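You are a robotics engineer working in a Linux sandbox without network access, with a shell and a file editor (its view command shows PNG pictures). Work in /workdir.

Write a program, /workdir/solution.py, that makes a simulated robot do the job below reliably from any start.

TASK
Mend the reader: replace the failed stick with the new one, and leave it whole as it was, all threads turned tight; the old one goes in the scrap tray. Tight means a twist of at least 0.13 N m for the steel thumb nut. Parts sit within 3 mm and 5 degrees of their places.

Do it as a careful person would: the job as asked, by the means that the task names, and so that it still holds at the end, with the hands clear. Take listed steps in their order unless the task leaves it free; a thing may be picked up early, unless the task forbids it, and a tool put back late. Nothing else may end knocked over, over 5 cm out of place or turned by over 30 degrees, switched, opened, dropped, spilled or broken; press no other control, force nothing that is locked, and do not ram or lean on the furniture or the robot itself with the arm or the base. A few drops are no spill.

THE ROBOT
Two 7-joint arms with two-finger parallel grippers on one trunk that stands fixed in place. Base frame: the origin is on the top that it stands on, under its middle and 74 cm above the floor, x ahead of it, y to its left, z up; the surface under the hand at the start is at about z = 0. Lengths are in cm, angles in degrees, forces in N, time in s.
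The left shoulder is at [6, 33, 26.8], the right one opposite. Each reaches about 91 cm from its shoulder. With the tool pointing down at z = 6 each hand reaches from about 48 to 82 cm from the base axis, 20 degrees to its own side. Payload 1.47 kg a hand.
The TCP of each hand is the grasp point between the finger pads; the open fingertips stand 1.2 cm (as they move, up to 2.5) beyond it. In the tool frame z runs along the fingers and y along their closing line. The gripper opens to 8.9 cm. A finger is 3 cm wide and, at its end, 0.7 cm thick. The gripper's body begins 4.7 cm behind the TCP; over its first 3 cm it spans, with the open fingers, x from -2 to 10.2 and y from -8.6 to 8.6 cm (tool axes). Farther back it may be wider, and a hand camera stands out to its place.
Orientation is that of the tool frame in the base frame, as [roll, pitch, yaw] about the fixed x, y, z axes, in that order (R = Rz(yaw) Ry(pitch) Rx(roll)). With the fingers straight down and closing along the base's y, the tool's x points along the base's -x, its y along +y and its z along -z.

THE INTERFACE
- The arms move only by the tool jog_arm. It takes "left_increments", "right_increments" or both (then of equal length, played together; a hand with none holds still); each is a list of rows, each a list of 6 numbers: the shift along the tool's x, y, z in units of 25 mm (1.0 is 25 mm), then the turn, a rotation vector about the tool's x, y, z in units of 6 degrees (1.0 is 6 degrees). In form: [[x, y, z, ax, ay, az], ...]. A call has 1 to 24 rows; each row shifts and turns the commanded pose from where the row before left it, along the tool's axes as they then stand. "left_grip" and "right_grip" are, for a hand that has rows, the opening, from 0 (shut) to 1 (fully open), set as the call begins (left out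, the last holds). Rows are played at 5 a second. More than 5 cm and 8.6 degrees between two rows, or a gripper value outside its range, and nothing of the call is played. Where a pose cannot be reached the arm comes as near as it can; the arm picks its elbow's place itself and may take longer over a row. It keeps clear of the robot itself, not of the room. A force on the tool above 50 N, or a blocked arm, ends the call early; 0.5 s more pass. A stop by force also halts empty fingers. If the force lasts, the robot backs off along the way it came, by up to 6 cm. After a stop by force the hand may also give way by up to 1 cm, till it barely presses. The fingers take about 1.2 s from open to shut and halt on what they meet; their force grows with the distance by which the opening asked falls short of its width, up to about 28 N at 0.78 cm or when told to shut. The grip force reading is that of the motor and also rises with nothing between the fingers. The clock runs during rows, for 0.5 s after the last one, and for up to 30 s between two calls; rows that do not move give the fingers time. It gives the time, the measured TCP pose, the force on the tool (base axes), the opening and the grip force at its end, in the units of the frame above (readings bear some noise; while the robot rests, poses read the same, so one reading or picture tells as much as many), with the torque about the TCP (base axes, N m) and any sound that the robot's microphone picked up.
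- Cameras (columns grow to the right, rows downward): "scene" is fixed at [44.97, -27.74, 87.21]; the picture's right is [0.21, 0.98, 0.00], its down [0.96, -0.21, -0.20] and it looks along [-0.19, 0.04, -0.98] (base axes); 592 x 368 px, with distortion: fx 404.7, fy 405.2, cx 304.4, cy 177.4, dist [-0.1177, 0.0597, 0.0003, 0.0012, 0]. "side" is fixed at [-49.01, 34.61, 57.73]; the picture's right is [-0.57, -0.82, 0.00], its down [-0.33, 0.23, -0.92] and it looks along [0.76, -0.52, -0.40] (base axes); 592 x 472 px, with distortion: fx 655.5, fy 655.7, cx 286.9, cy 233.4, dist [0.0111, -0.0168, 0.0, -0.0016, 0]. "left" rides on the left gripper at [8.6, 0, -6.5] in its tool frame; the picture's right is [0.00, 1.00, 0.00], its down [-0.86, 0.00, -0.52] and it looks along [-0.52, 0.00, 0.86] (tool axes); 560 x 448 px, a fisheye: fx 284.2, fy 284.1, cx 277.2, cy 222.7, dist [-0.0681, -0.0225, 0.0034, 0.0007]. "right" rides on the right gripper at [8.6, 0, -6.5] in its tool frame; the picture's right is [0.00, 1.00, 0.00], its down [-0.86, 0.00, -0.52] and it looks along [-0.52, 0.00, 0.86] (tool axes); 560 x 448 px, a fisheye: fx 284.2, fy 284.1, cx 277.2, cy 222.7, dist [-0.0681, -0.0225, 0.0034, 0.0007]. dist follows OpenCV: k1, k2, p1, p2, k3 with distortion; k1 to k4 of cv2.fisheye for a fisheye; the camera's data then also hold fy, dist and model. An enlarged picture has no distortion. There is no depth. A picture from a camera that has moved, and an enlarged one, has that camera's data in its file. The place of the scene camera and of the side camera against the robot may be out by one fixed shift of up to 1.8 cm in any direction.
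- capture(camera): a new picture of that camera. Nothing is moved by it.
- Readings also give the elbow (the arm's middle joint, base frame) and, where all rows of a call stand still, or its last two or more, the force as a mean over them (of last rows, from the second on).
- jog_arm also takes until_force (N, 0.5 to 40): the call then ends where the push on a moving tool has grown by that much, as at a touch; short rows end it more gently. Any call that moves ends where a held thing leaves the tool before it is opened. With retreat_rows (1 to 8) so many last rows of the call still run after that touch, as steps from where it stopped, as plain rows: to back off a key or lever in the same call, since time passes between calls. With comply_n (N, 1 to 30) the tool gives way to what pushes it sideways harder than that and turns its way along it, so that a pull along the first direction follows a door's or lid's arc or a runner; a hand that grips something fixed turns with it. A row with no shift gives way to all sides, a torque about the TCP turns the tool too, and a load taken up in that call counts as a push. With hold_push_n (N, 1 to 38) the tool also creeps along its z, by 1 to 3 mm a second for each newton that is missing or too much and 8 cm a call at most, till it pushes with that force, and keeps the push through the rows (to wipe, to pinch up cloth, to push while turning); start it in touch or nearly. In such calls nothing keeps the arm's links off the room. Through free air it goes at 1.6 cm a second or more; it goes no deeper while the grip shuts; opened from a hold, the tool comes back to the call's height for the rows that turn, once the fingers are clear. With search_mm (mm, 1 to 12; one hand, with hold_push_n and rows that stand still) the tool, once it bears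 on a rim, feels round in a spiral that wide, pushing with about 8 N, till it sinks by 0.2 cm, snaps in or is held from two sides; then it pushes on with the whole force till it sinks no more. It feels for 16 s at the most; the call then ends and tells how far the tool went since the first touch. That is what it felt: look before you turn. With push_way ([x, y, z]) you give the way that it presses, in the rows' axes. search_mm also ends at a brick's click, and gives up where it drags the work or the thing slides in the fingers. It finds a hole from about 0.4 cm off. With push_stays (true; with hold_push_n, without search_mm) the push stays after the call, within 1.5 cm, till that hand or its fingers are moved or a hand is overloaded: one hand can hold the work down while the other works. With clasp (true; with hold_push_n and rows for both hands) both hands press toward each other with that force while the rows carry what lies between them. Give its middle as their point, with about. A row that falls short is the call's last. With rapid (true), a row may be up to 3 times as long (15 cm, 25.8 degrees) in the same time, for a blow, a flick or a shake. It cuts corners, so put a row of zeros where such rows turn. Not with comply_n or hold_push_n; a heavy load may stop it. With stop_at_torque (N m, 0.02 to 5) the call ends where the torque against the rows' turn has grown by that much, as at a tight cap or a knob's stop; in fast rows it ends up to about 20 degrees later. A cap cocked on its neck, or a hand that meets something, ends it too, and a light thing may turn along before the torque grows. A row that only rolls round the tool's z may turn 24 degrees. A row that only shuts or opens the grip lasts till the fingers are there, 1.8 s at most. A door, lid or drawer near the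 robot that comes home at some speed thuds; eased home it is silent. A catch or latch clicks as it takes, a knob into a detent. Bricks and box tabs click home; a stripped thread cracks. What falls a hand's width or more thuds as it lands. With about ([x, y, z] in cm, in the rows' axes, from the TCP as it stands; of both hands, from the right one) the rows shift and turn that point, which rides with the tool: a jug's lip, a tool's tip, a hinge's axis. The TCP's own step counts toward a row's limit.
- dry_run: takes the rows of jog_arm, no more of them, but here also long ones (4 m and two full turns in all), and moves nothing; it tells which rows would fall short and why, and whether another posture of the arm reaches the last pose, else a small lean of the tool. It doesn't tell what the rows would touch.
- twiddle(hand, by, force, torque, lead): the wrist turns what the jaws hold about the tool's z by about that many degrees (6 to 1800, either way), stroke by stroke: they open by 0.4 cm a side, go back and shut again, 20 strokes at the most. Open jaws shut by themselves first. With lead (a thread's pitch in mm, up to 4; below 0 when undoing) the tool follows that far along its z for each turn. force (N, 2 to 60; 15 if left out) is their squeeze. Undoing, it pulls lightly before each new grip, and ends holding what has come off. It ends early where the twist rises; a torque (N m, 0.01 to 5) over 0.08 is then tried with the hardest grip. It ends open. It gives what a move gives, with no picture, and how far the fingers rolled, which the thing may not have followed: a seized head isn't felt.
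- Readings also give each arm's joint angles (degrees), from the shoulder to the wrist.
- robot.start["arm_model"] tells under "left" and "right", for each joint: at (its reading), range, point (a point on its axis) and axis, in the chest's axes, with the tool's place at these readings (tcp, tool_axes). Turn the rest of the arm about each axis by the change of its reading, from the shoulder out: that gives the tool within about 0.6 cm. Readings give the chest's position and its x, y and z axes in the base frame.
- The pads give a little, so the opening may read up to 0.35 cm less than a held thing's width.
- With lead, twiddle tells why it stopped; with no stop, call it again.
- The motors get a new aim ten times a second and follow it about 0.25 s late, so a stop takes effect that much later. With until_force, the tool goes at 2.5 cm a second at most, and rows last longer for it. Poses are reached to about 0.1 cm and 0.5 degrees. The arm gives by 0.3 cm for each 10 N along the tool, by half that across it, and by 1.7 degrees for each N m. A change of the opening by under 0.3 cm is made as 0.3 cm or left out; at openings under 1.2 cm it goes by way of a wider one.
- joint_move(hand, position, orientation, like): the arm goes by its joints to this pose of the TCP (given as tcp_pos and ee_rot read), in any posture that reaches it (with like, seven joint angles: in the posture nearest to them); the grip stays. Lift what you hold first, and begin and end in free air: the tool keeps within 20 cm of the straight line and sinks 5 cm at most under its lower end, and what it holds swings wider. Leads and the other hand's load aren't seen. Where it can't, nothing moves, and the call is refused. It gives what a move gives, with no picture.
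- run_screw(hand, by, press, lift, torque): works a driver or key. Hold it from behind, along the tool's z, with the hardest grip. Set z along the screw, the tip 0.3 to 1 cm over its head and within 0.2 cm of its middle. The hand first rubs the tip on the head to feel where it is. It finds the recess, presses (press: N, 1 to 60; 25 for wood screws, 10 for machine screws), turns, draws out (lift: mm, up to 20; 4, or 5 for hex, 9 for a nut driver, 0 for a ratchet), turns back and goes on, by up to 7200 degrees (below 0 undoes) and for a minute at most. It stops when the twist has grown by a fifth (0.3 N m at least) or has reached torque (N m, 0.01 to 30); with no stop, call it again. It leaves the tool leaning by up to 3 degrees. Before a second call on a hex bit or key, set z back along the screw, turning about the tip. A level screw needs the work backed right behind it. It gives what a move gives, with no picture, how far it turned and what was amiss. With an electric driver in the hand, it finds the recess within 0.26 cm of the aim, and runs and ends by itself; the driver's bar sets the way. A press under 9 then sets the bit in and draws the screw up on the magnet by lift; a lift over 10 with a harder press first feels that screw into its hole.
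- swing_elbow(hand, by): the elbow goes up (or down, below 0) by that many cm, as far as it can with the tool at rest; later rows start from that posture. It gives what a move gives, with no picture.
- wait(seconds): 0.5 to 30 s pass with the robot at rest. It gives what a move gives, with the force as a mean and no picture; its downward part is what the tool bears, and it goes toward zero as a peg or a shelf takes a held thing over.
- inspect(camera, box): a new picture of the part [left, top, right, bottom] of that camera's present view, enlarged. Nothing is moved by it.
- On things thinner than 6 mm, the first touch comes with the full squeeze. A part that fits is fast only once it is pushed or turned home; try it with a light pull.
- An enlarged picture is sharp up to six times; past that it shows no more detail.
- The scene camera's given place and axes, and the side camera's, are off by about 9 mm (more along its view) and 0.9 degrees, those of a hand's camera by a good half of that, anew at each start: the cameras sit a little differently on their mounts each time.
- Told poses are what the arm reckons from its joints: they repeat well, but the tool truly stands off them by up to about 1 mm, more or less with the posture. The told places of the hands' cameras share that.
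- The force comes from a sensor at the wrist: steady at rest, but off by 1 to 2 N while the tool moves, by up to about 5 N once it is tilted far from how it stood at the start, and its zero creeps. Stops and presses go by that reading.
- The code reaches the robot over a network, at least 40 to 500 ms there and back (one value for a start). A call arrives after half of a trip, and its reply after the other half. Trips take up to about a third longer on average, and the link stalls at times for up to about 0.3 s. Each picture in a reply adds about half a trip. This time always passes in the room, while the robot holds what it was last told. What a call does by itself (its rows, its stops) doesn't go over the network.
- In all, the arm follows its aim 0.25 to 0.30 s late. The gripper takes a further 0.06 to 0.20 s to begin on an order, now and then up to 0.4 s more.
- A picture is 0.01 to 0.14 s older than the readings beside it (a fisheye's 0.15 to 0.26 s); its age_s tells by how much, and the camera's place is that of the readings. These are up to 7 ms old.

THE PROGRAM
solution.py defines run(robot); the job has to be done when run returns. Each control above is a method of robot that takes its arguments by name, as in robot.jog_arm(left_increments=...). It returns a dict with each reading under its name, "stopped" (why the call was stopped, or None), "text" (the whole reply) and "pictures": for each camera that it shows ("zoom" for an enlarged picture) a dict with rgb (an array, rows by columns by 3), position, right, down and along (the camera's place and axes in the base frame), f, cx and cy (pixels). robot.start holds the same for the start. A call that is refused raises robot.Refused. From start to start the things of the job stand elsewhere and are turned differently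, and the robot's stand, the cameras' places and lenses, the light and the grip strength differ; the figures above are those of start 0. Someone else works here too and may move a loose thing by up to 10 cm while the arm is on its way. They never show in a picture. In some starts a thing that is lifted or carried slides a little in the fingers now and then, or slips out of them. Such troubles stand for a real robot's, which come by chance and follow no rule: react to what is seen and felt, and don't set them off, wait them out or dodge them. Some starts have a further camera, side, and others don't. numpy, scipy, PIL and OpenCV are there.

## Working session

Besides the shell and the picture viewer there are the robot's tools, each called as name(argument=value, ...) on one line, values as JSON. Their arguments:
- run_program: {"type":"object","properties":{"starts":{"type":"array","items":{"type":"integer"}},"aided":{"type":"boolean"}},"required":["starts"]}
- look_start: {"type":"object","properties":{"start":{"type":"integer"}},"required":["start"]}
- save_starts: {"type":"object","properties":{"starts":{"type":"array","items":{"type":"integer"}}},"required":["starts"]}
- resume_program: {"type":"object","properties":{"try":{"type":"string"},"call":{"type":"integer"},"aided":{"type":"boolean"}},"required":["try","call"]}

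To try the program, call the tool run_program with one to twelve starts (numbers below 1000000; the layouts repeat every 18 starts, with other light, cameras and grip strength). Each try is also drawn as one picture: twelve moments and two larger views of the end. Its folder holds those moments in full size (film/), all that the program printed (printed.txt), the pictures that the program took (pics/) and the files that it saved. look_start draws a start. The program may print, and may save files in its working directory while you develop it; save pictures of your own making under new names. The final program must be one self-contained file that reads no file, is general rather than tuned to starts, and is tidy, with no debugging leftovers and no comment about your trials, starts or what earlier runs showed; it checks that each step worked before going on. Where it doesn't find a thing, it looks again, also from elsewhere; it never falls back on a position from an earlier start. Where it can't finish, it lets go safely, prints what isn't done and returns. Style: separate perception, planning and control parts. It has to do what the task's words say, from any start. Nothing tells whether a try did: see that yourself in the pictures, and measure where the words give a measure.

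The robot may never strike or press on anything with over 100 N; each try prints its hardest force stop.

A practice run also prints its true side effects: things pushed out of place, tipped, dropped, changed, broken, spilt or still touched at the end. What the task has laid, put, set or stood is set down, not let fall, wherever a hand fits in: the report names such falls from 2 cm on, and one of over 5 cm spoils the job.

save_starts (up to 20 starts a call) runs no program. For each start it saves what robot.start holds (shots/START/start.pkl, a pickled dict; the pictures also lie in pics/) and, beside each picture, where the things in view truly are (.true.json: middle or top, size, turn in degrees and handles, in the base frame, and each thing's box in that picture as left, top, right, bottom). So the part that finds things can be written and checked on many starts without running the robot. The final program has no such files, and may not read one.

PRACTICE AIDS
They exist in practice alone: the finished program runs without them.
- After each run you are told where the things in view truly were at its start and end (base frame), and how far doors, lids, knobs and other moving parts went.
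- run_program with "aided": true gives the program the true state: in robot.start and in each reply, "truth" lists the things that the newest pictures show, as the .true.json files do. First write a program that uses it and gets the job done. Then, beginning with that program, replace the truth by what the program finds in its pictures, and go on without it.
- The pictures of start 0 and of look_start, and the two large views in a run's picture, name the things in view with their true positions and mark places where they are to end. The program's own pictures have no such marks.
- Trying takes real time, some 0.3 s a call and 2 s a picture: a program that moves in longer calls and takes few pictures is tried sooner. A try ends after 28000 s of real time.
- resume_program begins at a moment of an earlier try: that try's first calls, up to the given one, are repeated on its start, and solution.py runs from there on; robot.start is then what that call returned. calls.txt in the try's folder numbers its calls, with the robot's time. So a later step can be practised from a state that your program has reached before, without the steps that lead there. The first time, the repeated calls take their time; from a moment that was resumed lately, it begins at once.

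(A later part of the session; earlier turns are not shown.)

```bash
cd /workdir && cat src/43_scout.py src/46_handler.py
```

```text
class Scout(Mover):
    """Looks for things, moving the cameras where it must."""

    SURE, CLEAR = 0.52, 0.74    # the ratings from which a thing counts as seen, and as seen beyond doubt
    READER_SLACK = (0, 0, 0.15, 0.3, 0.3, 0)

    def __init__(self, robot):
        super().__init__(robot)
        self.overhead = Camera(robot, "scene")
        self.overhead_pose = self.overhead.first.pose
        self.fallen = {}    # the parts that lie anyhow, each with the views that showed it

    def view(self, arm, points=None):
        """A view from a hand, or from the overhead camera if there is no arm."""
        if arm is None:
            spheres = np.vstack([MAST[:-1]] + [each.chain.body(each.joints) for each in self.arms.values()])
            return self.overhead.view(self.overhead_pose, [Ball(ball[:3], ball[3] + 1.5) for ball in spheres], points)
        other = self.arms[other_hand(arm.name)]
        screens = [solid.grown(0.15) for solid in hand_solids(arm.pose, arm.opening)[:5]]
        if not other.at_rest:
            screens += [solid.grown(0.3) for solid in hand_solids(other.pose, other.opening)]
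        return arm.camera.view(arm.pose @ arm.mount, screens, points, arm.pose)

    def all_but(self, name):
        """The other things, made a little larger so that none, and so no twin, can be taken for this one."""
        return [solid.grown(0.15) for solid in self.world.solids(without=[name, *self.world.riders(name)])]

    def rate(self, arm, name, guess, focus=None):
        """Looks closely for a thing at about this pose."""
        shape = self.world.shape(name)
        view = self.view(arm, frame_of(shape, guess, 1.3) if focus is None else around(focus, 6.5, 4.2, 1))
        slack = self.READER_SLACK if name == "reader" and arm else STILL
        return identify(view, shape, guess, self.all_but(name), slack)

    def sightings(self, arm, name, middle, reach):
        """Searches a whole picture for a thing and rates the likeliest places."""
        shape = self.world.shape(name)
        for _, guess in search(self.view(arm), shape, middle, reach):
            if self.world.knows(name):      # of the ways round that look alike, it is the nearest
                change = wrap(yaw_of(self.world.pose(name)) - yaw_of(guess))
                guess = guess @ turn(z=180 * (abs(change) > 90) if shape.repeat else change)
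            yield self.rate(arm, name, guess)

    def note(self, name, sightings):
        """Takes the first clear sighting, or else the best one if that is good enough; gives its rating or 0."""
        best = Sighting(0.0, None)
        for sighting in sightings:
            best = best_of([best, sighting])
            if best.rating > self.CLEAR:
                break
        if best.rating < self.SURE:
            return 0.0
        self.world.put(name, best.pose)
        return best.rating

    def spot(self, arm, name, middle, reach):
        return self.note(name, self.sightings(arm, name, middle, reach))

    def tour(self, places, height):
        """Brings an empty hand over each of the places that one can reach; yields its arm and the place."""
        for place in places:
            with contextlib.suppress(Unreachable):
                yield self.hover_over(place, height), place

    def find(self, arm, name):
        """Looks for a thing that is not where it was: nearby, from higher up, then all over the table."""
        last = self.world.pose(name)
        for height in (14, 22, 30):
            if arm.pose[2, 3] < height:
                arm.glide([lifted(arm.pose, height)])
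            if self.spot(arm, name, place_of(last), 14):
                return
        if name in GRASPS and not arm.load:
            raise Dropped(f"the {name} is not where it was")
        self.discover(name)

    def discover(self, name):
        """Searches the table about the reader: from above, then with the hands where that left doubt."""
        for arm in self.arms.values():
            self.rest(arm)
        middle = place_of(self.world.pose("reader")) if self.world.knows("reader") else np.array([28.0, -14.0, 0.0])
        rating = self.spot(None, name, middle, 40)
        if rating > self.CLEAR:
            return
        places = [place_of(self.world.pose(name))] if rating else []
        for arm, place in self.tour(places + self.floor.least_known(middle), 27):
            if self.spot(arm, name, place, 18):
                return
        raise Failure(f"the {name} is nowhere to be seen")

    def locate(self, arm, name, focus=None):
        """Notes where a thing, with all that rides on it, is now; true if about where it was thought."""
        name = self.world.root(name)
        before = self.world.pose(name)
        if name in self.fallen:
            if not self.follow_fallen(arm, name):
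                raise Dropped(f"the {name} is not where it fell")
        else:
            here = self.rate(arm, name, flat(*place_of(before)[:2], 0, yaw_of(before)), focus)
            if not self.note(name, itertools.chain([here], self.sightings(arm, name, place_of(before), 12))):
                self.find(arm, name)
                return False
        return near(name, before, self.world.pose(name), 1.3, 8)

    def refit(self, arm, name, spans):
        """Looks how a part sits in its place or in the fingers; tells whether it was seen there."""
        shape, guess = SHAPES[name], self.world.pose(name)
        view = self.view(arm, frame_of(shape, guess, 0.7))
        slack = (0.03, 0.03, 0.03, 0.3, 0.3, 0.3 * bool(shape.repeat))
        rating, pose = best_fit(view, shape, guess, spans, slack, self.world.solids(without=[name]))
        if rating > self.SURE:
            self.world.move(name, pose)
        return rating > self.SURE

    def rate_fallen(self, arm, name, guess, views=()):
        """Looks closely for a part that lies anyhow, and fits it with the earlier views; gives all views too."""
        views = [*views, self.view(arm, frame_of(FALLEN_SHAPES[name], guess, 2.2))]
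        return fit_fallen(views, FALLEN_SHAPES[name], guess, self.all_but(name), self.planner.random), views

    def follow_fallen(self, arm, name):
        """Adds a view to those of a fallen part; tells whether they all agree."""
        sighting, views = self.rate_fallen(arm, name, self.world.pose(name), self.fallen[name][:2])
        if sighting.rating > self.SURE:
            self.world.put(name, sighting.pose)
            self.fallen[name] = views
        return sighting.rating > self.SURE

    def find_fallen(self, name):
        """Looks for a part that lies anyhow, from all sides and then farther off, until two views agree on it."""
        grid, last = self.floor.grid, place_of(self.world.pose(name))
        for arm in self.arms.values():
            if arm.pose[2, 3] < 13:
                arm.glide([lifted(arm.pose, 13)], 1.5)
        tops = grid.grown(self.floor.terrain(self.world, without=[name]), SHAPES[name].radius + 1)
        offsets = np.vstack([[0, 0], polygon(0, 0, 6, 3), polygon(0, 0, 16, 6), polygon(0, 0, 30, 10)])
        for arm, place in self.tour(last[:2] + offsets, 16):
            guesses = search_fallen(self.view(arm), name, place, 11, functools.partial(grid.read, tops))
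            looks = [self.rate_fallen(arm, name, guess) for guess in guesses]
            sighting, views = max(looks, key=lambda look: look[0].rating, default=(Sighting(0.0, None), []))
            if sighting.rating > self.SURE:
                self.world.put(name, sighting.pose)
                self.fallen[name], azimuth = views, yaw_of(arm.pose)
                for side in (1, -1):
                    arm = self.hover_over(place_of(sighting.pose), 12, azimuth + side * np.array([70, 100, 130]))
                    if self.follow_fallen(arm, name):
                        return
        raise Failure(f"the {name} is nowhere to be seen")

    def map_table(self):
        self.floor.update(self.view(None), self.world)

    def align_overhead(self):
        """Corrects the overhead camera's place by the reader, which the hands have measured."""
        measured = self.world.pose("reader")
        if self.spot(None, "reader", place_of(measured), 5):
            self.overhead_pose = shift(*place_of(measured) - place_of(self.world.pose("reader"))) @ self.overhead_pose
        self.world.put("reader", measured)

    def calibrate(self, arm):
        """Finds how the hand's camera sits on the hand, from five views of the reader."""
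        for _ in range(4):
            stations = self.planner.calibration_poses(arm.name, self.world.pose("reader"))
            self.travel(arm, raised(stations[0], 6), stations[0])
            if not self.spot(arm, "reader", place_of(self.world.pose("reader")), 7):
                self.find(arm, "reader")
                continue
            shape, pose = self.world.shape("reader"), self.world.pose("reader")
            views, poses = [], []
            for station in self.planner.calibration_poses(arm.name, pose):
                self.travel(arm, station)
                view = self.view(arm, frame_of(shape, pose, 1.5))
                fit = fit_shape([view], shape, pose, (1.6, 1.6, 1.2, 0, 0, 2.5), (0, 0, 0, 1, 1, 0))
                if fit.found > self.SURE:
                    views.append(view)
                    poses.append(fit.pose)
            if len(views) >= 4:
                mount, pose, miss = fit_mount(views, shape, poses, arm.mount)
                if miss < 0.9:
                    arm.mount = mount
                    self.world.put("reader", pose)
                    return
        raise Failure(f"the {arm.name} camera could not be calibrated")


class Handler(Scout):
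    """Takes parts, carries them and sets them down."""

    HOVER = 4.5     # how far over its work a hand stops to look
    TRIES = ((0, 0), (0, 0.1), (0, -0.1), (0.12, 0), (-0.12, 0))

    def __init__(self, robot):
        super().__init__(robot)
        self.parking = Parking(self.arms, self.world, self.floor)

    def goals(self, places, grasp):
        """The tool poses that put a part, held like this, in each place, and their costs."""
        poses = np.array([self.world.at(place) for place in places])
        return poses @ grasp, [place.cost for place in places] + 100 * ~clear_of_table(poses @ grasp, poses)

    def ways_to_hold(self, name, places):
        """The grasps of a part where it is: (spin of the part, grasp, cost)."""
        world = self.world
        if name in self.fallen:
            options = fallen_grasps(name, world.pose(name), world.solids(without=[name]), self.planner.random)
            return [(spin, grasp, cost + self.goals(places, grasp)[1].min()) for spin, grasp, cost in options]
        free_yaw = not SHAPES[name].repeat and world.root(name) != "reader"
        return [(turn(z=yaw), *grasp) for yaw in range(0, 360, 30 if free_yaw else 360) for grasp in grasps_of(name)]

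    def reach_for(self, name, places=(), swing=0.0, place_swing=0.0):
        """Brings an open hand over a part and measures it; gives the arm and the grasp.

        places: where the part may have to go next.
        """
        world = self.world
        for _ in range(5):
            options = self.ways_to_hold(name, places)
            hand, index = self.planner.choose_visit(
                [world.pose(name) @ spin @ grasp for spin, grasp, _ in options], swing=swing,
                goals=(lambda k: self.goals(places, options[k][1])) if places else None, goal_swing=place_swing,
                extra=np.array([cost for _, _, cost in options]))
            spin, grasp, _ = options[index]
            world.put(name, world.offset(name) @ spin, world.parent(name))
            arm, tool = self.use(hand), world.pose(name) @ grasp
            arm.grip(GRASPS[name].opening)
            self.travel(arm, raised(tool, self.HOVER), tool, swing)
            if self.locate(arm, name, world.pose(name) if world.root(name) == "reader" else None):
                return arm, grasp
        raise Failure(f"the {name} does not stay where it is seen")

    def come_down(self, arm, tool, way=UP):
        """Brings the fingers round a part, from that side; tells whether they got there freely."""
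        above = shift(*2.4 * unit(way - way @ tool[:3, 1] * tool[:3, 1])) @ tool
        if arm.feel(above, 6, 0.5):
            return False
        arm.settle(above)
        arm.zero_force()
        return not arm.feel(tool, 5, 0.4) and arm.is_at(tool, 0.25) or arm.is_at(tool, 0.12)

    def close_on(self, arm, grasp):
        """Shuts the fingers hard; tells whether they hold something of the grasp's width."""
        arm.grip(grasp.width - 1)
        return abs(arm.opening - grasp.width) < 0.25

    def attach(self, arm, name, tool):
        """Notes that the fingers shut on the part at this tool pose, which centred and squared it."""
        held = inverse(tool) @ self.world.pose(name)
        square = turn(y=np.degrees(np.arctan2(held[0, 2], held[2, 2]))) @ turn(z=0 if held[1, 1] > 0 else 180)
        self.world.put(name, shift(held[0, 3], 0, held[2, 3]) @ square, arm.name)

    def release(self, arm, place):
        name = arm.load
        self.world.put(name, place.offset, place.parent)
        self.fallen.pop(name, None)
        arm.grip(GRASPS[name].opening)
        arm.rise(self.HOVER)

    def take(self, name, places, place_swing=0.0):
        """Picks a part up; gives the arm that has it."""
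        world = self.world
        for _ in range(4):
            arm, grasp = self.reach_for(name, places, place_swing=place_swing)
            parent, offset = world.parent(name), world.offset(name)
            if self.come_down(arm, world.pose(name) @ grasp) and self.close_on(arm, GRASPS[name]):
                tool = arm.pose
                self.attach(arm, name, tool)
                arm.feel(raised(tool, 2.2), 9, 0.25)
                if arm.push[2] > -4:    # more would be the reader, caught on the part
                    return arm
                arm.feel(tool, 8, 0.3)
                world.put(name, offset, parent)
            arm.grip(GRASPS[name].opening)
            arm.rise(self.HOVER)
        raise Failure(f"the {name} could not be picked up")

    def carry_to(self, arm, places, swing=0.0):
        """Carries the load over one of its places, measures both and gives that place."""
        world, name = self.world, arm.load
        long_part = SHAPES[name].radius > 6
        for _ in range(5):
            tools, costs = self.goals(places, inverse(world.offset(name)))
            index = self.planner.choose_goal(arm.name, tools, costs, swing)
            place, hover = places[index], raised(tools[index], 3.0)
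            if place.parent and long_part:      # it would hide its place
                sides = np.array([hover @ shift(y=aside) for aside in (-7, 7)])
                hover = sides[self.planner.choose_goal(arm.name, sides)]
                hover = lifted(hover, self.planner.clear_height(arm.name, hover[None]))
            self.travel(arm, hover, tools[index], swing)
            focus = world.at(place) if place.parent == "reader" and not long_part else None
            if place.parent is None or self.locate(arm, place.parent, focus):
                self.check_load(arm)
                return place
        raise Failure(f"the place for the {name} does not stay where it is seen")

    def check_load(self, arm):
        """Measures how the load sits in the fingers, in which it may have slid."""
        for spans in ((0.4, 0, 0.3, 0, 5, 0), (1.2, 0, 0.8, 0, 16, 0)):
            if self.refit(arm, arm.load, spans):
                return

    def tool_for(self, arm, pose):
        return pose @ inverse(self.world.offset(arm.load))

    def height_over(self, arm, pose):
        return self.world.pose(arm.load)[2, 3] - pose[2, 3]

    def set_down(self, arm, pose):
        """Lowers the load until it stands at this pose, or the fingers touch just short of it; tells whether it went."""
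        droop = -carry(self.tool_for(arm, pose), finger_points(arm.opening))[:, 2].min()
        pose = raised(pose, max(droop, 0))
        tool = self.tool_for(arm, pose)
        arm.settle(raised(tool, self.height_over(arm, pose)))
        if not arm.feel(raised(tool, 0.5), 5, 0.4):
            arm.feel(raised(tool, -0.4), 3.5, 0.1)
        return self.height_over(arm, pose) < 0.35

    def thread_on(self, arm, pose, depth):
        """Starts the load on studs or in a hole that it meets so far above this pose."""
        for x, y in self.TRIES:
            tool = self.tool_for(arm, pose @ shift(x, y))
            arm.move(raised(tool, self.height_over(arm, pose)), raised(tool, depth + 0.35), pace=1.5)
            arm.settle(raised(tool, depth + 0.35))
            arm.zero_force()
            for wiggled in (False, True):
                if wiggled:
                    arm.wiggle()
                arm.feel(raised(arm.aim, depth - 0.5 - self.height_over(arm, pose)), 4.5, 0.09)
                if self.height_over(arm, pose) < depth - 0.3:
                    return True
            arm.rise(0.5)
        return False

    def slide_on(self, arm, pose, depth):
        """Starts the load like that and lowers it all the way; tells whether it is down."""
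        if not self.thread_on(arm, pose, depth):
            return False
        arm.feel(raised(arm.aim, -self.height_over(arm, pose) - 0.1), 7, 0.12)
        return self.height_over(arm, pose) < 0.18

    def put_aside(self, arm, pose):
        """Lowers the load to one of its refuges; tells whether it went."""
        if arm.load != "plug" or lean_of(pose) > 45:
            return self.set_down(arm, pose)
        self.slide_on(arm, pose, PIN_LENGTH)
        return self.height_over(arm, pose) < PIN_LENGTH - 0.3

    def refuges(self, name):
        """Where a part can wait.  The plug can't stand on its pin, so it is stood in the bore of a nut."""
        if name == "plug":
            places = [Place(nut, flat(0, 0, NUT_HEIGHT, yaw)) for nut in NUTS for yaw in range(0, 360, 45)]
        else:
            places = self.parking.places(name)
        if name in self.fallen and name in LYING:   # if one grasp can't right it, it is laid where the next one can
            spots = [place.offset for place in self.parking.places(name, 40)]
            costs = self.planner.ease_of([spot @ shift(-2, 0, 2.5) @ pointing_down(0, -60) for spot in spots])
            places += [Place(None, spots[k] @ rest, 4 + costs[k]) for k in np.argsort(costs)[:8] for rest in LYING[name]]
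        return places

    def move_part(self, name, places, lower, swing=0.0):
        """One try to put a part, which a hand may have already, in one of its places."""
        arm = self.arms.get(self.world.parent(name)) or self.take(name, places, swing)
        place = self.carry_to(arm, places, swing)
        if lower(arm, self.world.at(place)):
            self.release(arm, place)
            return self.confirm(arm, name)
        arm.rise(2.5)
        if place.parent is None:
            self.floor.block(carry(place.offset, SHAPES[name].corners()))
        return False

    def transfer(self, name, places=None, lower=None, swing=0.0):
        """Puts a part in one of its places, or aside if none is given.  One that fell is first put aside.

        lower: brings an arm's load down to a pose and tells whether it went.
        """
        for _ in range(9):
            try:
                if places is None or name in self.fallen:
                    if self.move_part(name, self.refuges(name), self.put_aside) and places is None:
                        return
                elif self.move_part(name, places, lower, swing):
                    return
            except Dropped as drop:
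                print(f"Trouble: {drop}; looking for it.")
                self.find_fallen(name)
        raise Failure(f"the {name} does not go into its place")

    def confirm(self, arm, name):
        """Looks whether a part that was let go stands in its place; if not, it counts as fallen."""
        world = self.world
        place = Place(world.parent(name), world.offset(name))
        if place.parent:
            self.locate(arm, name, world.pose(name) if place.parent == "reader" else None)
        limits = (1.0, 8) if place.parent in (None, "tray") else (0.35, 4)
        spans = (0.5, 0.3, 0.2, 0, 2, 0) if "stick" in name else (0.5, 0.5, 0, 0, 0, 3 * bool(SHAPES[name].repeat))
        upright = lean_of(world.pose(name)) < 45
        if not (upright and self.refit(arm, name, spans) and near(name, world.at(place), world.pose(name), *limits)):
            self.find_fallen(name)
            if not (upright and near(name, world.at(place), world.pose(name), *limits)):
                return False
            del self.fallen[name]
            world.put(name, inverse(world.at(Place(place.parent, UPRIGHT))) @ world.pose(name), place.parent)
        if place.parent and SHAPES[name].repeat < 360:      # it is centred by its bore or pin
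            world.put(name, place.offset, place.parent)
        return True
```

```bash
cd /workdir && cat src/50_job.py; cat dev/build.py
```

```text
# ======================================================================================
# The job
# ======================================================================================

class Job(Handler):
    SWING = 23.5        # how far the jaws may roll to each side beside the hood
    TIGHT, JUST_TIGHT = 0.22, 0.17      # N m, the second for jaws that slip; the task asks for 0.13 at least
    PLUG_HOLDS, STICK_HOLDS = (31, 35, 38), (25, 32, 36)    # how hard the reader is held down, from try to try

    def __init__(self, robot):
        super().__init__(robot)
        self.seats = dict(SEATS)

    def steps(self):
        first, second = NUTS
        return [("find the reader, the new stick and the tray", self.survey),
                ("undo the first nut", lambda: self.unscrew(first)),
                ("put the first nut aside", lambda: self.transfer(first)),
                ("undo the second nut", lambda: self.unscrew(second)),
                ("put the second nut aside", lambda: self.transfer(second)),
                ("take the hood off", lambda: self.transfer("hood")),
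                ("take the heat sink off", lambda: self.transfer("heat sink")),
                ("look into the reader", self.look_inside),
                ("pull the plug", self.pull_plug),
                ("draw the old stick from its socket", self.unseat_stick),
                ("put the old stick in the tray", self.scrap_stick),
                ("lay the new stick in", self.lay_stick),
                ("push the new stick home", self.seat_stick),
                ("push the plug in", self.fit_plug),
                ("put the heat sink on", lambda: self.fit_cover("heat sink")),
                ("put the hood on", lambda: self.fit_cover("hood")),
                ("put the first nut on", lambda: self.fit_nut(first)),
                ("tighten the first nut", lambda: self.tighten(first)),
                ("put the second nut on", lambda: self.fit_nut(second)),
                ("tighten the second nut", lambda: self.tighten(second)),
                ("check the work", self.check)]

    def seat(self, name):
        return self.world.pose("reader") @ self.seats[name]

    # ---- finding things

    def survey(self):
        world = self.world
        for name in SEATS:
            if name != "new stick":
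                world.put(name, SEATS[name], "reader")
        self.discover("reader")
        self.map_table()
        for hand in HANDS[::-1]:
            self.calibrate(self.use(hand))
        self.rest(self.arms[HANDS[0]])
        self.align_overhead()
        self.discover("tray")
        self.discover("new stick")
        self.floor.forget()
        self.map_table()

    def look_over(self, name):
        """Looks at a thing from straight above; gives the arm that did."""
        for _ in range(4):
            pose = self.world.pose(name)
            arm = self.hover_over(place_of(pose), 12, yaw_of(pose) + np.arange(0, 360, 45))
            if self.locate(arm, name):
                return arm
        raise Failure(f"the {name} does not stay where it is seen")

    def look_inside(self):
        """Only the open reader shows at which end its socket is."""
        before = self.world.pose("reader")
        self.look_over("reader")
        if apart(before, self.world.pose("reader"))[1] > 90:
            for name in ("heat sink", "hood", *NUTS):
                self.seats[name] = turn(z=180) @ self.seats[name]

    # ---- nuts

    def grab_nut(self, nut, way):
        """Puts open jaws round a nut, rolled back for a stroke; gives the arm and that pose."""
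        for _ in range(3):
            arm, grasp = self.reach_for(nut, swing=self.SWING)
            start = self.seat(nut) @ grasp @ turn(z=-way * self.SWING)
            if self.come_down(arm, start):
                return arm, start
            arm.rise(self.HOVER)
        raise Failure(f"the fingers can't get round the {nut}")

    def stroke(self, arm, way, firm, **options):
        """Shuts the jaws and rolls them through one stroke, a firm one slowly; way 1 tightens and -1 undoes."""
        rows, squeeze = (12, 1.0) if firm else (2, 0.4)
        roll = [0, 0, 0, 0, 0, way * 2 * self.SWING / rows]
        stopped = arm.jog([STILL] + [roll] * rows, NUT_GRASP.width - squeeze, **options)
        if abs(arm.opening - NUT_GRASP.width) > 0.3:
            raise Failure("the nut is not between the fingers")
        return stopped

    def swing_back(self, arm, start):
        roll = np.clip(between(arm.aim, start)[5] / 2, -24, 24)
        arm.jog([STILL] + [[0, 0, 0, 0, 0, roll]] * 2, NUT_GRASP.width + 0.6)

    def unscrew(self, nut):
        arm, start = self.grab_nut(nut, -1)
        for count in range(1, 80):
            self.stroke(arm, -1, firm=count <= 2)
            if count >= 42 and count % 3 == 0 and self.comes_free(arm):
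                arm.grip(NUT_GRASP.opening)
                arm.rise(self.HOVER)
                self.world.put(nut, raised(self.seats[nut], THREAD_LENGTH), "reader")
                return
            self.swing_back(arm, start)
        raise Failure(f"the {nut} does not come off its thread")

    @staticmethod
    def comes_free(arm):
        """Pulls lightly at what the jaws hold, and lets it down again."""
        rest, lift = arm.force, arm.step_along(UP, 0.13)
        arm.jog([lift, lift, STILL, STILL])
        pull = rest[2] - arm.force[2]
        arm.jog([-lift, -lift])
        return pull < 1.6

    def fit_nut(self, nut):
        place = Place("reader", raised(self.seats[nut], THREAD_LENGTH))
        self.transfer(nut, [place], functools.partial(self.slide_on, depth=STUD_TOP - place.offset[2, 3]),
                      self.SWING)

    def run_down(self, arm, start):
        """Turns a nut until two strokes in a row have ended at the full twist; tells whether they did."""
        stops = 0
        for count in range(70):
            twist = self.TIGHT if count < 56 else self.JUST_TIGHT
            stopped = self.stroke(arm, 1, firm=stops > 0 or count >= 40, stop_at_torque=twist)
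            stops = stops + 1 if stopped and "torque" in stopped else 0
            if stops == 2:
                return True
            self.swing_back(arm, start)
        return False

    def tighten(self, nut):
        for _ in range(3):
            arm, start = self.grab_nut(nut, 1)
            tight = self.run_down(arm, start)
            arm.grip(NUT_GRASP.opening)
            arm.rise(self.HOVER)
            self.world.put(nut, self.seats[nut], "reader")
            self.locate(arm, nut, self.seat(nut))
            seen = self.refit(arm, nut, (0, 0, 0.7, 0, 0, 0))
            if tight and seen and near(nut, self.seat(nut), self.world.pose(nut), 0.25, 4):
                return
        raise Failure(f"the {nut} does not come tight on the hood")

    # ---- covers

    def fit_cover(self, name):
        place = Place("reader", self.seats[name])
        self.transfer(name, [place], functools.partial(self.slide_on, depth=STUD_TOP - place.offset[2, 3]))

    # ---- work with two hands

    def take_places(self, holds, works):
        """Brings one hand near a hold on the reader and the other near its work on it.

        Gives the holding arm, its tool pose, the working arm and its pose in the reader's frame.
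        """
        world = self.world
        for _ in range(4):
            hand, *chosen = self.planner.choose_pair(*[[(world.pose("reader") @ pose, *rest) for pose, *rest in options]
                                                       for options in (holds, works)])
            holder, worker = self.use(hand), self.arms[other_hand(hand)]
            hold, work = holds[chosen[0]], works[chosen[1]]
            if self.stand_by(holder, *hold[:2]):
                tool = world.pose("reader") @ hold[0]
                if self.stand_by(worker, *work[:2]):
                    return holder, tool, worker, work[0]
            self.stand_back(holder, worker)
        raise Failure("the reader does not stay where it is seen")

    def stand_by(self, arm, pose, opening):
        tool = self.world.pose("reader") @ pose
        arm.grip(opening)
        self.travel(arm, tool @ shift(z=-5.5), tool)
        return self.locate(arm, "reader")

    def stand_back(self, holder, worker):
        """Draws the free hands back along their fingers, and sends the holding one away."""
        for arm in (worker, holder):
            if not arm.at_rest and not arm.load:
                arm.move(arm.pose @ shift(z=-8), pace=1.5)
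        self.rest(holder)

    def join_in(self, worker, work, grasp):
        """Grips with the second hand once the first has its hold; tells whether that went well."""
        if not self.locate(worker, "reader", self.world.pose("reader") @ work):
            return False
        tool = self.world.pose("reader") @ work
        return self.come_down(worker, tool, -tool[:3, 2]) and self.close_on(worker, grasp)

    @staticmethod
    def press_down(arm, tool, force):
        """Leans shut fingers on the reader until they bear this force."""
        if arm.feel(raised(tool, 0.7), 6, 0.5):
            return False
        arm.zero_force()
        arm.feel(raised(tool, -0.4), 4, 0.15)
        return arm.is_at(tool, 0.4) and arm.bear(force)

    def pull_plug(self):
        grasp = GRASPS["plug"]
        works = [(SEATS["plug"] @ turn(z=yaw) @ pose, grasp.opening, cost + abs(yaw) / 40)
                 for yaw in (0, -25, 25) for pose, cost in grasps_of("plug")]
        for force in self.PLUG_HOLDS:
            holder, hold, worker, work = self.take_places(stick_presses(), works)
            to_socket = self.world.pose("reader")[:3, 0]    # a press away from it would unseat the stick
            if self.press_down(holder, hold, force * UP - 3 * to_socket) and self.join_in(worker, work, grasp):
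                tool = worker.pose
                if worker.urge(UP, 0.6 * force + 5, 1.2):
                    worker.feel(raised(tool, 1.6), 8, 0.2)
                is_out = worker.push[2] > -3.5 and abs(worker.opening - grasp.width) < 0.25
                worker.ease()
                if is_out:
                    self.attach(worker, "plug", tool)
            holder.ease()
            if not worker.load:
                worker.grip(grasp.opening)
            self.stand_back(holder, worker)
            if worker.load:
                return self.transfer("plug")
        raise Failure("the plug does not come out")

    def fit_plug(self):
        places = [Place("reader", SEATS["plug"] @ turn(z=yaw), abs(yaw) / 40) for yaw in (0, -20, 20)]
        self.transfer("plug", places, self.push_plug)

    def push_plug(self, arm, pose):
        """Pushes the plug until it clicks; without a click it has to withstand a light pull."""
        if not self.thread_on(arm, pose, 0.7):
            return False
        arm.urge(-UP, 38, self.height_over(arm, pose) + 0.5)
        clicked = bool(arm.heard)
        arm.ease()
        return clicked or not self.comes_free(arm)

    def slide_stick(self, name, way, travel, force):
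        """Pushes (way 1) or pulls (-1) the stick in the bay while the other hand holds the reader down."""
        works = [(self.world.offset(name) @ shift(-0.1) @ pose, STICK_GRASP.opening, cost)
                 for pose, cost in grasps_of(name)]
        holder, hold, worker, work = self.take_places(plate_presses(), works)
        if self.press_down(holder, hold, force * UP) and self.join_in(worker, work, STICK_GRASP):
            if way > 0:
                worker.bear(4 * UP)
            worker.urge(way * self.world.pose("reader")[:3, 0], force + 3, travel)
            worker.ease()
        worker.grip(STICK_GRASP.opening)
        holder.ease()
        self.stand_back(holder, worker)
        self.measure_stick(worker, name)

    def measure_stick(self, arm, name):
        """How far the stick lies behind its seat."""
        seat = self.seats[name]
        self.world.put(name, seat @ shift(-STICK_TRAVEL / 2), "reader")
        self.locate(arm, "reader")
        if not self.refit(arm, name, (0.7, 0.15, 0.2, 0, 2, 0)):
            raise Failure(f"the {name} is not in the bay")
        self.locate(arm, "reader")

    def stick_gap(self, name):
        return self.seats[name][0, 3] - self.world.offset(name)[0, 3]

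    def unseat_stick(self):
        self.measure_stick(self.look_over("reader"), "old stick")
        for force in self.STICK_HOLDS:
            if self.stick_gap("old stick") > STICK_TRAVEL - 0.1:
                return
            self.slide_stick("old stick", -1, STICK_TRAVEL - self.stick_gap("old stick"), force)
        if self.stick_gap("old stick") < STICK_TRAVEL - 0.15:
            raise Failure("the old stick does not leave its socket")

    def seat_stick(self):
        for force in self.STICK_HOLDS:
            self.slide_stick("new stick", 1, self.stick_gap("new stick") + 0.6, force)
            if self.stick_gap("new stick") < 0.12:
                self.world.put("new stick", self.seats["new stick"], "reader")
                return
        raise Failure("the new stick does not go home")

    # ---- sticks

    def scrap_stick(self):
        places = [Place("tray", flat(x, 0, TRAY_FLOOR, yaw) @ shift(0.28), abs(x) / 2)
                  for x in (0, -1.2, 1.2) for yaw in (0, 180)]
        self.transfer("old stick", places, self.set_down)

    def lay_stick(self):
        place = Place("reader", SEATS["new stick"] @ shift(-STICK_TRAVEL - 0.04))
        self.transfer("new stick", [place], functools.partial(self.slide_on, depth=0.45))

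    # ---- the end

    def check(self):
        """A last look at the whole reader; then the hands go away."""
        self.look_over("reader")
        for arm in self.arms.values():
            self.rest(arm)

    def let_go(self):
        """Sets down what is still held and takes the hands away."""
        for arm in self.arms.values():
            try:
                if arm.load:
                    self.transfer(arm.load)
                if not arm.at_rest:
                    arm.ease()
                    arm.grip(arm.opening + 1.2)
                    arm.glide([arm.pose @ shift(z=-8)], 1.0)
            except Failure as trouble:
                print(f"The {arm.name} hand could not be cleared: {trouble}.")


def run(robot):
    job = Job(robot)
    steps = job.steps()
    for index, (label, step) in enumerate(steps):
        try:
            step()
        except Failure as trouble:
            print(f"Could not {label}: {trouble}.")
            job.let_go()
            print("Not done: " + "; ".join(label for label, _ in steps[index:]) + ".")
            return
    print("The reader is mended.")
"""python3 dev/build.py final | [run=025_start1 step=5 stop=9 probe=/path no_let_go=1]"""
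import sys,glob,pickle
parts=[open(f).read().strip('\n') for f in sorted(glob.glob('/workdir/src/*.py'))]
text='\n\n\n'.join(parts)+'\n'
if sys.argv[1:]!=['final']:
    cfg={k:(int(v) if v.isdigit() else v) for k,v in (a.split('=') for a in sys.argv[1:])}
    if 'run' in cfg:
        cfg['run']=glob.glob('/workdir/runs/%03d*'%cfg['run'] if isinstance(cfg['run'],int) else '/workdir/runs/'+cfg['run'])[0].split('/')[-1]
        st=pickle.load(open(f"/workdir/runs/{cfg['run']}/state_{cfg['step']:02d}.pkl",'rb'))
        print('resume',cfg['run'],'call',st['n'],'t',st['t'],[l.strip() for l in open(f"/workdir/runs/{cfg['run']}/calls.txt") if l.split()[0]==str(st['n'])])
    text+=f'\nCONFIG = {cfg!r}\n'+open('/workdir/dev/tail.py').read()
compile(text,'solution.py','exec'); open('/workdir/solution.py','w').write(text)
```

```bash
cd /workdir && cat dev/tail.py; cat dev/ev.sh dev/lg.sh dev/ed.py dev/views.py dev/offline.py; ls dev
```

```text
# ---------------------------------------------------------------- DEV TAIL (not in the final build)
import os, pickle, json, time, traceback
np.set_printoptions(precision=2, suppress=True, linewidth=200)
_LOG = None; _R = None; _print = print
TRUE = {"reader": "reader base", "hood": "fan hood", "heat sink": "heat sink", "plug": "retaining plug", "old stick": "failed stick",
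        "new stick": "new stick", "tray": "scrap tray", "first nut": "steel thumb nut", "second nut": "steel thumb nut"}
MIDDLE = {"reader": (0, 0, 1.95), "hood": (0, 0, 1.2), "heat sink": (0, 0, .85), "plug": (0, 0, .22), "old stick": (-.28, 0, .4),
          "new stick": (-.28, 0, .4), "tray": (0, 0, 1.1), "first nut": (0, 0, .55), "second nut": (0, 0, .55)}
def log(*a):
    _LOG.write(f'{_R.n:4d} {_R.t:6.1f} ' + ' '.join(str(x) for x in a) + '\n'); _LOG.flush()
def print(*a):
    _print(f'[{_R.n} {_R.t:.0f}s]', *a); log('PRINT', *a)
def vs_truth(name, pose):
    T = [t for t in (_R.truth or []) if t['name'] == TRUE[name] and 'centre' in t]
    if not T: return ''
    c = carry(pose, MIDDLE[name]); t = min(T, key=lambda t: np.linalg.norm(c - t['centre']))
    dy = wrap(2 * (yaw_of(pose) - t['yaw'] + 90 * ('stick' in name))) / 2
    return f"ERR {c - t['centre']} yaw {dy:.1f} tilt {t['tilt']}"
class Proxy:
    def __init__(s, robot):
        s.robot, s.Refused, s.n, s.t, s.truth, s.last = robot, robot.Refused, 0, robot.start['time_s'], robot.start.get('truth'), dict(robot.start)
        s.start = robot.start
    def __getattr__(s, name):
        def call(**k):
            s.n += 1
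            try: r = getattr(s.robot, name)(**k)
            except s.Refused as e:
                log('REFUSED', name, e); raise
            s.t = r.get('time_s', s.t); s.truth = r.get('truth') or s.truth
            s.last.update({a: b for a, b in r.items() if a not in ('pictures', 'truth')})
            hands = [h for h in HANDS if h + '_increments' in k or k.get('hand') == h]
            for h in hands:
                rows = np.array(k.get(h + '_increments', [[0] * 6])) * Arm.ROW_UNITS
                opts = {a: (round(b * 8.9, 2) if a.endswith('grip') else b) for a, b in k.items() if not a.endswith('increments') and a not in ('hand', 'position', 'orientation', 'like', 'push_way')}
                log(' ', name[:5], h[0], len(rows), rows.sum(0), *[f'{a.split("_")[-1]}={b}' for a, b in opts.items()], '->', r[h + '_tcp_pos'], r[h + '_ee_rot'], 'F', r[h + '_force'], 'T', r[h + '_wrist_torque'], 'w', r[h + '_grip_width'],
                    ('q ' + str(np.round(r[h + '_joint angles']).astype(int)) if np.abs(rows[:, :3]).sum() > 5 or name == 'joint_move' else ''), ('HEARD ' + str(r['heard'])) if r.get('heard') else '', ('STOP ' + r['stopped'][:110]) if r.get('stopped') else '')
            if not hands and name == 'wait': log('  wait', *[(r[h + '_force'], r[h + '_wrist_torque']) for h in HANDS], r.get('heard') or '')
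            elif not hands and r.get('heard'): log('  HEARD', r['heard'])
            return r
        return call
def overlay(view, shape, pose, tag, others=()):
    o = Outline(view, shape, pose, 3, others); im = np.ascontiguousarray(view.rgb[:, :, ::-1])
    if len(o.points):
        e, s = o.nearest_edges(np.zeros(len(o.points)), 1.5); tol = max(1., .03 * view.scale(place_of(pose)))
        for p, ee, ss in zip(o.pixels, e, s):
            cv2.circle(im, tuple(int(v) for v in p * 16), 18, (0, 255, 0) if abs(ee) < tol and ss > .35 else (0, 0, 255), -1, cv2.LINE_AA, 4)
    cv2.putText(im, f'{_R.n} {tag}', (3, 16), 0, .55, (0, 255, 255), 2)
    cv2.imwrite(f'o_{_R.n:04d}.jpg', im)
_views = {}
def _keep(view, **k):
    pickle.dump(dict(lens=view.lens, png=cv2.imencode('.png', view.rgb)[1], pose=view.pose, tool=view.tool, truth=_R.truth, places=dict(_JOB.world.places),
                     screens=[(s.normals, s.offsets) for s in view.screens if isinstance(s, Solid)], **k), open(f'v_{_R.n:04d}.pkl', 'wb'))
_view = Scout.view
def _v(self, arm, points=None):
    v = _views['last'] = _view(self, arm, points); return v
Scout.view = _v
_rate = Scout.rate
def _r(self, arm, name, guess, focus=None):
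    rating, pose = _rate(self, arm, name, guess, focus)
    log('RATE', name, arm and arm.name, f'{rating:.2f}', place_of(pose), f'yaw {yaw_of(pose):.1f}', 'moved', between(guess, pose), vs_truth(name, pose))
    overlay(_views['last'], self.world.shape(name), pose, f'{name} {rating:.2f}', self.world.solids(without=[name, *self.world.riders(name)]))
    _keep(_views['last'], kind='rate', name=name, guess=guess, result=pose)
    return Sighting(rating, pose)
Scout.rate = _r
_refit = Scout.refit
def _f(self, arm, name, spans):
    before = self.world.pose(name); ok = _refit(self, arm, name, spans); pose = self.world.pose(name); fit = _views['fit']
    log('REFIT', name, 'on', self.world.parent(name), ok, f'rating {fit.found:.2f}', 'moved', between(before, fit.pose), vs_truth(name, fit.pose))
    overlay(_views['last'], SHAPES[name], fit.pose, f'refit {name} {fit.found:.2f}', self.world.solids(without=[name]))
    _keep(_views['last'], kind='refit', name=name, guess=before, result=fit.pose, spans=spans)
    return ok
Scout.refit = _f
_rate_fallen = Scout.rate_fallen
def _rf(self, arm, name, guess, views=()):
    t = time.process_time(); (rating, pose), vs = _rate_fallen(self, arm, name, guess, views)
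    log('FALLEN', name, arm.name, len(vs), f'{rating:.2f}', place_of(pose), f'yaw {yaw_of(pose):.1f} lean {lean_of(pose):.1f}', 'moved', between(guess, pose), vs_truth(name, pose), f'cpu {time.process_time() - t:.1f}')
    overlay(_views['last'], FALLEN_SHAPES[name], pose, f'fallen {name} {rating:.2f}', self.world.solids(without=[name]))
    _keep(_views['last'], kind='fallen', name=name, guess=guess, result=pose)
    return Sighting(rating, pose), vs
Scout.rate_fallen = _rf
_search_fallen = search_fallen
def search_fallen(view, name, middle, reach, height_at):
    _keep(view, kind='search', name=name, middle=middle, reach=reach); r = _search_fallen(view, name, middle, reach, height_at)
    log('SEARCH_FALLEN', name, middle, [place_of(p) for p in r], [t for t in _R.truth or [] if t['name'] == TRUE[name]]); return r
_jog = Arm.jog; _carries = collections.Counter(); _armed = {}
def _j(self, steps, opening=None, **options):
    if self.load and self.load in _armed and len(steps) > 5:
        share = _armed.pop(self.load); k = max(2, int(share * len(steps))); _jog(self, steps[:k]); log('INJECT DROP', self.load, place_of(self.world.pose(self.load)))
        w = GRASPS[self.load].width
        for width in (w + 1.6, w + 1.6, w - 1):
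            self.call('jog_arm', **{self.name + '_increments': [[0] * 6], self.name + '_grip': width / 8.9})
        self.track(self.aim, 'the held thing left the tool'); return 'left'
    return _jog(self, steps, opening, **options)
Arm.jog = _j
_carry_to = Handler.carry_to
def _c(self, arm, places, swing=0.0):
    _carries[arm.load] += 1
    for item in str(_CFG.get('drop', '')).split(','):
        f = item.split(':')
        if len(f) == 4 and os.getcwd().endswith('start' + f[0]) and f[1] == arm.load and int(f[2]) == _carries[arm.load]: _armed[arm.load] = float(f[3])
    return _carry_to(self, arm, places, swing)
Handler.carry_to = _c
_best_fit = best_fit
def best_fit(*a, **k):
    r = _best_fit(*a, **k); _views['fit'] = Fit(r[1], 0, r[0]); return r
_fit_mount = fit_mount
def fit_mount(views, shape, poses, mount):
    r = _fit_mount(views, shape, poses, mount)
    log('MOUNT', len(views), between(mount, r[0]), f'miss {r[2]:.2f}', place_of(r[1]), yaw_of(r[1]).round(2), vs_truth('reader', r[1])); return r
def _trace(cls, name, show=lambda a, r: ''):
    f = getattr(cls, name)
    def g(self, *a, **k):
        t = time.process_time()
        try: r = f(self, *a, **k)
        except Failure as e:
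            log('FAIL in', name, e); raise
        log(name.upper(), show(a, r), f'cpu {time.process_time() - t:.1f}'); return r
    setattr(cls, name, g)
_trace(Planner, 'route', lambda a, r: (a[0], place_of(a[1]), f'top {max(p[2, 3] for p in r[0]):.1f} cost {r[1]:.1f}'))
_trace(Planner, 'approach', lambda a, r: (r[1].round(), f'{r[2]:.1f}'))
_trace(Planner, 'choose_visit', lambda a, r: r); _trace(Planner, 'choose_pair', lambda a, r: r)
for _n in ('come_down', 'close_on', 'set_down', 'thread_on', 'slide_on', 'confirm', 'move_part'): _trace(Handler, _n, lambda a, r: r)
for _n in ('run_down', 'join_in', 'push_plug'): _trace(Job, _n, lambda a, r: r)
for _n in ('find', 'discover', 'find_fallen'): _trace(Scout, _n, lambda a, r: a[-1])
_trace(Scout, 'locate', lambda a, r: r or 'MOVED')
for _n in ('urge', 'bear'): _trace(Arm, _n, lambda a, r: (r, [(h, x.push) for h, x in _JOB.arms.items() if not x.at_rest]))
def _floor_png(job):
    f = job.floor; im = np.zeros((*f.grid.shape, 3), np.uint8); im[f.known] = 90; im[f.clutter] = (0, 0, 200)
    im[..., 1] = np.maximum(im[..., 1], np.clip(f.terrain(job.world) * 25, 0, 255)); cv2.imwrite('floor.png', im.transpose(1, 0, 2))
def _state(job):
    return dict(places=dict(job.world.places), floor={k: getattr(job.floor, k) for k in ('known', 'clutter', 'heights')}, n=_R.n, t=_R.t, last=dict(_R.last), aims={h: a.aim for h, a in job.arms.items()},
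                arms={h: (a.mount, a.at_rest) for h, a in job.arms.items()}, extra={k: v for k, v in job.__dict__.items() if k not in ('world', 'floor', 'arms', 'planner', 'parking', 'overhead', 'robot', 'fallen')})
_Job = Job
class Job(_Job):
    def __init__(self, robot):
        global _JOB
        _JOB = self; super().__init__(robot); self.first_step = 0
        if _STATE:
            self.world.places.update(_STATE['places']); self.floor.__dict__.update(_STATE['floor']); self.__dict__.update(_STATE['extra'])
            for h, a in self.arms.items():
                a.mount, a.at_rest = _STATE['arms'][h]; a.read(_STATE['last']); a.aim = _STATE.get('aims', {}).get(h, a.pose)
            self.first_step = _CFG['step']
    def steps(self):
        def wrapped(i, label, step):
            def go():
                pickle.dump(_state(self), open(f'state_{i:02d}.pkl', 'wb')); log('=====', i, label); _print(f'== {i} [{_R.n} {_R.t:.0f}s] {label}')
                if i >= _CFG.get('stop', 99): raise SystemExit
                if i == _CFG.get('probe_step', self.first_step) and _CFG.get('probe') and os.getcwd().endswith(str(_CFG.get('probe_start', ''))):
                    exec(open(_CFG['probe']).read(), globals(), {'job': self, 'robot': _R})
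                step(); _floor_png(self)
            return go
        return [(label, wrapped(i, label, step)) for i, (label, step) in enumerate(super().steps())][self.first_step:]
    def let_go(self):
        log(traceback.format_exc())
        if not _CFG.get('no_let_go'): super().let_go()
_run = run
def run(robot):
    global _LOG, _R, _STATE, _CFG
    _CFG = CONFIG; _LOG = open('log.txt', 'w'); _R = Proxy(robot); _STATE = None
    if robot.start['time_s'] > 0:
        d = '/workdir/runs/' + _CFG['run']; _R.start = pickle.load(open(d + '/start.pkl', 'rb')); _STATE = pickle.load(open(f"{d}/state_{_CFG['step']:02d}.pkl", 'rb')); _R.n = _STATE['n']; _R.last = dict(_STATE['last'])
        assert abs(_STATE['t'] - robot.start['time_s']) < 1, (_STATE['t'], robot.start['time_s'])
    pickle.dump(dict(_R.start), open('start.pkl', 'wb')); t = time.time()
    try: _run(_R)
    except SystemExit: pass
    except Exception: log(traceback.format_exc()); _print(traceback.format_exc()[-1500:])
    _print(f'END calls {_R.n} sim {_R.t:.0f} real {time.time() - t:.0f} cpu {time.process_time():.0f}')
#!/bin/bash
# ev.sh RUN [FROM TO] events only
/workdir/dev/lg.sh "$@" | grep -v -E '^ ?[0-9]+ [0-9.]+ ([lr] [0-9]+ \[|wait|ROUTE|APPROACH|CHOOSE_VISIT|COME_DOWN True|CLOSE_ON True|LOCATE True|CONFIRM True|MOVE_PART True|JOIN_IN True)' 
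#!/bin/bash
# lg.sh RUN [FROM TO]  compact log
f=$(ls -d /workdir/runs/$1*|head -1)/log.txt
awk -v a=${2:-0} -v b=${3:-99999} '($1+0>=a && $1+0<=b && $2+0>0) || (b==99999 && $2+0==0 && NR>3)' $f | sed -e 's/np.int64//g; s/array//g; s/  */ /g; s/\[ /[/g; s/ \]/]/g; s/jog_a //; s/stopped in row/row/; s/: the force on the tool changed by as much as was asked.*/ touch/; s/ cpu 0\.[0-9]//; s/-0\.\([] ]\)/0\1/g; s/0\.\([] ]\)/0\1/g' | cut -c1-230
def sub(path, old, new):
    path='/workdir/src/'+path if '/' not in path else path
    t=open(path).read()
    assert t.count(old)==1, (path, t.count(old), old[:70])
    open(path,'w').write(t.replace(old,new))
def between(path, start, end, new):
    path='/workdir/src/'+path if '/' not in path else path
    t=open(path).read()
    assert t.count(start)==1, (path, t.count(start), start[:70])
    a=t.index(start); b=len(t) if end is None else t.index(end,a+1)
    open(path,'w').write(t[:a]+new+t[b:])
exec(open('/workdir/dev/offline.py').read())
def load(path):
    d=pickle.load(open(path,'rb')); pic=dict(d['lens']); pic['rgb']=cv2.imdecode(d['png'],1)
    v=View(pic,d['pose'],[Solid(*s) for s in d['screens']],d['tool']); W=World(); W.places.update(d['places'])
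    return d,v,W
import sys,pickle,time,glob
for f in sorted(glob.glob('/workdir/src/[0-3]*.py')): exec(compile(open(f).read(),f,'exec'))
sys.path.insert(0,'/workdir/dev'); from truth import things
np.set_printoptions(precision=2,suppress=True,linewidth=170)
def sheet(ims,cols,out='/workdir/dev/m.png'):
    h=max(i.shape[0] for i in ims); w=max(i.shape[1] for i in ims)
    ims=[np.pad(i,((0,h-i.shape[0]),(0,w-i.shape[1]),(0,0))) for i in ims]
    while len(ims)%cols: ims.append(np.zeros_like(ims[0]))
    cv2.imwrite(out,np.vstack([np.hstack(ims[i:i+cols]) for i in range(0,len(ims),cols)]))
def start(i): return pickle.load(open(f'/workdir/shots/{i}/start.pkl','rb'))
def true_world(i):
    T={t['name']:t for t in things(i)}; w=World()
    c=lambda n:T[n].get('centre',T[n].get('top'))[:2]
    w.put('reader',flat(*c('reader base'),0,T['reader base']['yaw']))
    for n in SEATS:
        if n!='new stick': w.put(n,SEATS[n],'reader')
    w.put('tray',flat(*c('scrap tray'),0,T['scrap tray']['yaw']))
    w.put('new stick',flat(*c('new stick'),0,T['new stick']['yaw']-90)@shift(0.28))
    return w
def draw(view,shape,pose,k=1.6,name=''):
    o=Outline(view,shape,pose,3); im=cv2.resize(view.rgb[:,:,::-1],None,fx=k,fy=k,interpolation=cv2.INTER_CUBIC)
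    if len(o.points):
        e,s=o.nearest_edges(np.zeros(len(o.points)),1.5)
        for p,ee,ss in zip(o.pixels,e,s):
            cv2.circle(im,tuple(int(v) for v in ((p+.5)*k-.5)*16),20,(0,255,0) if abs(ee)<1 and ss>.35 else (0,0,255),-1,cv2.LINE_AA,4)
    cv2.putText(im,name,(3,14),0,.5,(0,255,255),1)
    return im
__pycache__
build.py
ed.py
ev.sh
lg.sh
lib.py
m.png
m1.py
m2.pkl
m2.py
measure.py
mont.py
mount_r1.pkl
offline.py
p_twist.py
prof.py
scenes0.png
scenes1.png
shapes0.py
t_body.py
t_col.py
t_fallen.py
t_fgrasp.py
t_floor.py
t_pair.py
t_plan.py
t_refit.py
t_regress.py
t_search.py
t_sep.py
t_views.py
tail.py
truth.py
undefined.py
views.py
```

```bash
cd /workdir && cp -r src src_v33 && ls runs | tail -15 && cat runs/033_start26/printed.txt | head -40 && cat runs/033_start29/printed.txt | head -40
```

```text
032_start20
032_start21
032_start22
033_start24
033_start25
033_start26
033_start27
033_start28
033_start29
033_start30
033_start31
033_start32
033_start33
033_start34
033_start35
== 0 [0 0s] find the reader, the new stick and the tray
== 1 [103 154s] undo the first nut
== 2 [212 361s] put the first nut aside
== 3 [228 390s] undo the second nut
== 4 [336 586s] put the second nut aside
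== 5 [352 616s] take the hood off
== 6 [368 647s] take the heat sink off
== 7 [384 677s] look into the reader
== 8 [387 681s] pull the plug
== 9 [431 780s] draw the old stick from its socket
== 10 [511 936s] put the old stick in the tray
== 11 [532 972s] lay the new stick in
[540 993s] Could not lay the new stick in: the left arm finds no way there.
[543 996s] Not done: lay the new stick in; push the new stick home; push the plug in; put the heat sink on; put the hood on; put the first nut on; tighten the first nut; put the second nut on; tighten the second nut; check the work.
END calls 543 sim 996 real 1047 cpu 62
== 0 [0 0s] find the reader, the new stick and the tray
== 1 [52 97s] undo the first nut
== 2 [160 274s] put the first nut aside
== 3 [177 302s] undo the second nut
== 4 [285 475s] put the second nut aside
== 5 [302 505s] take the hood off
== 6 [319 537s] take the heat sink off
== 7 [338 568s] look into the reader
== 8 [342 574s] pull the plug
[422 701s] Trouble: the second nut is not where it was; looking for it.
[537 907s] Trouble: the plug is not where it fell; looking for it.
== 9 [599 1006s] draw the old stick from its socket
== 10 [676 1148s] put the old stick in the tray
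== 11 [698 1181s] lay the new stick in
[724 1224s] Could not lay the new stick in: the left arm finds no way there.
[727 1228s] Not done: lay the new stick in; push the new stick home; push the plug in; put the heat sink on; put the hood on; put the first nut on; tighten the first nut; put the second nut on; tighten the second nut; check the work.
END calls 727 sim 1228 real 1241 cpu 96
```

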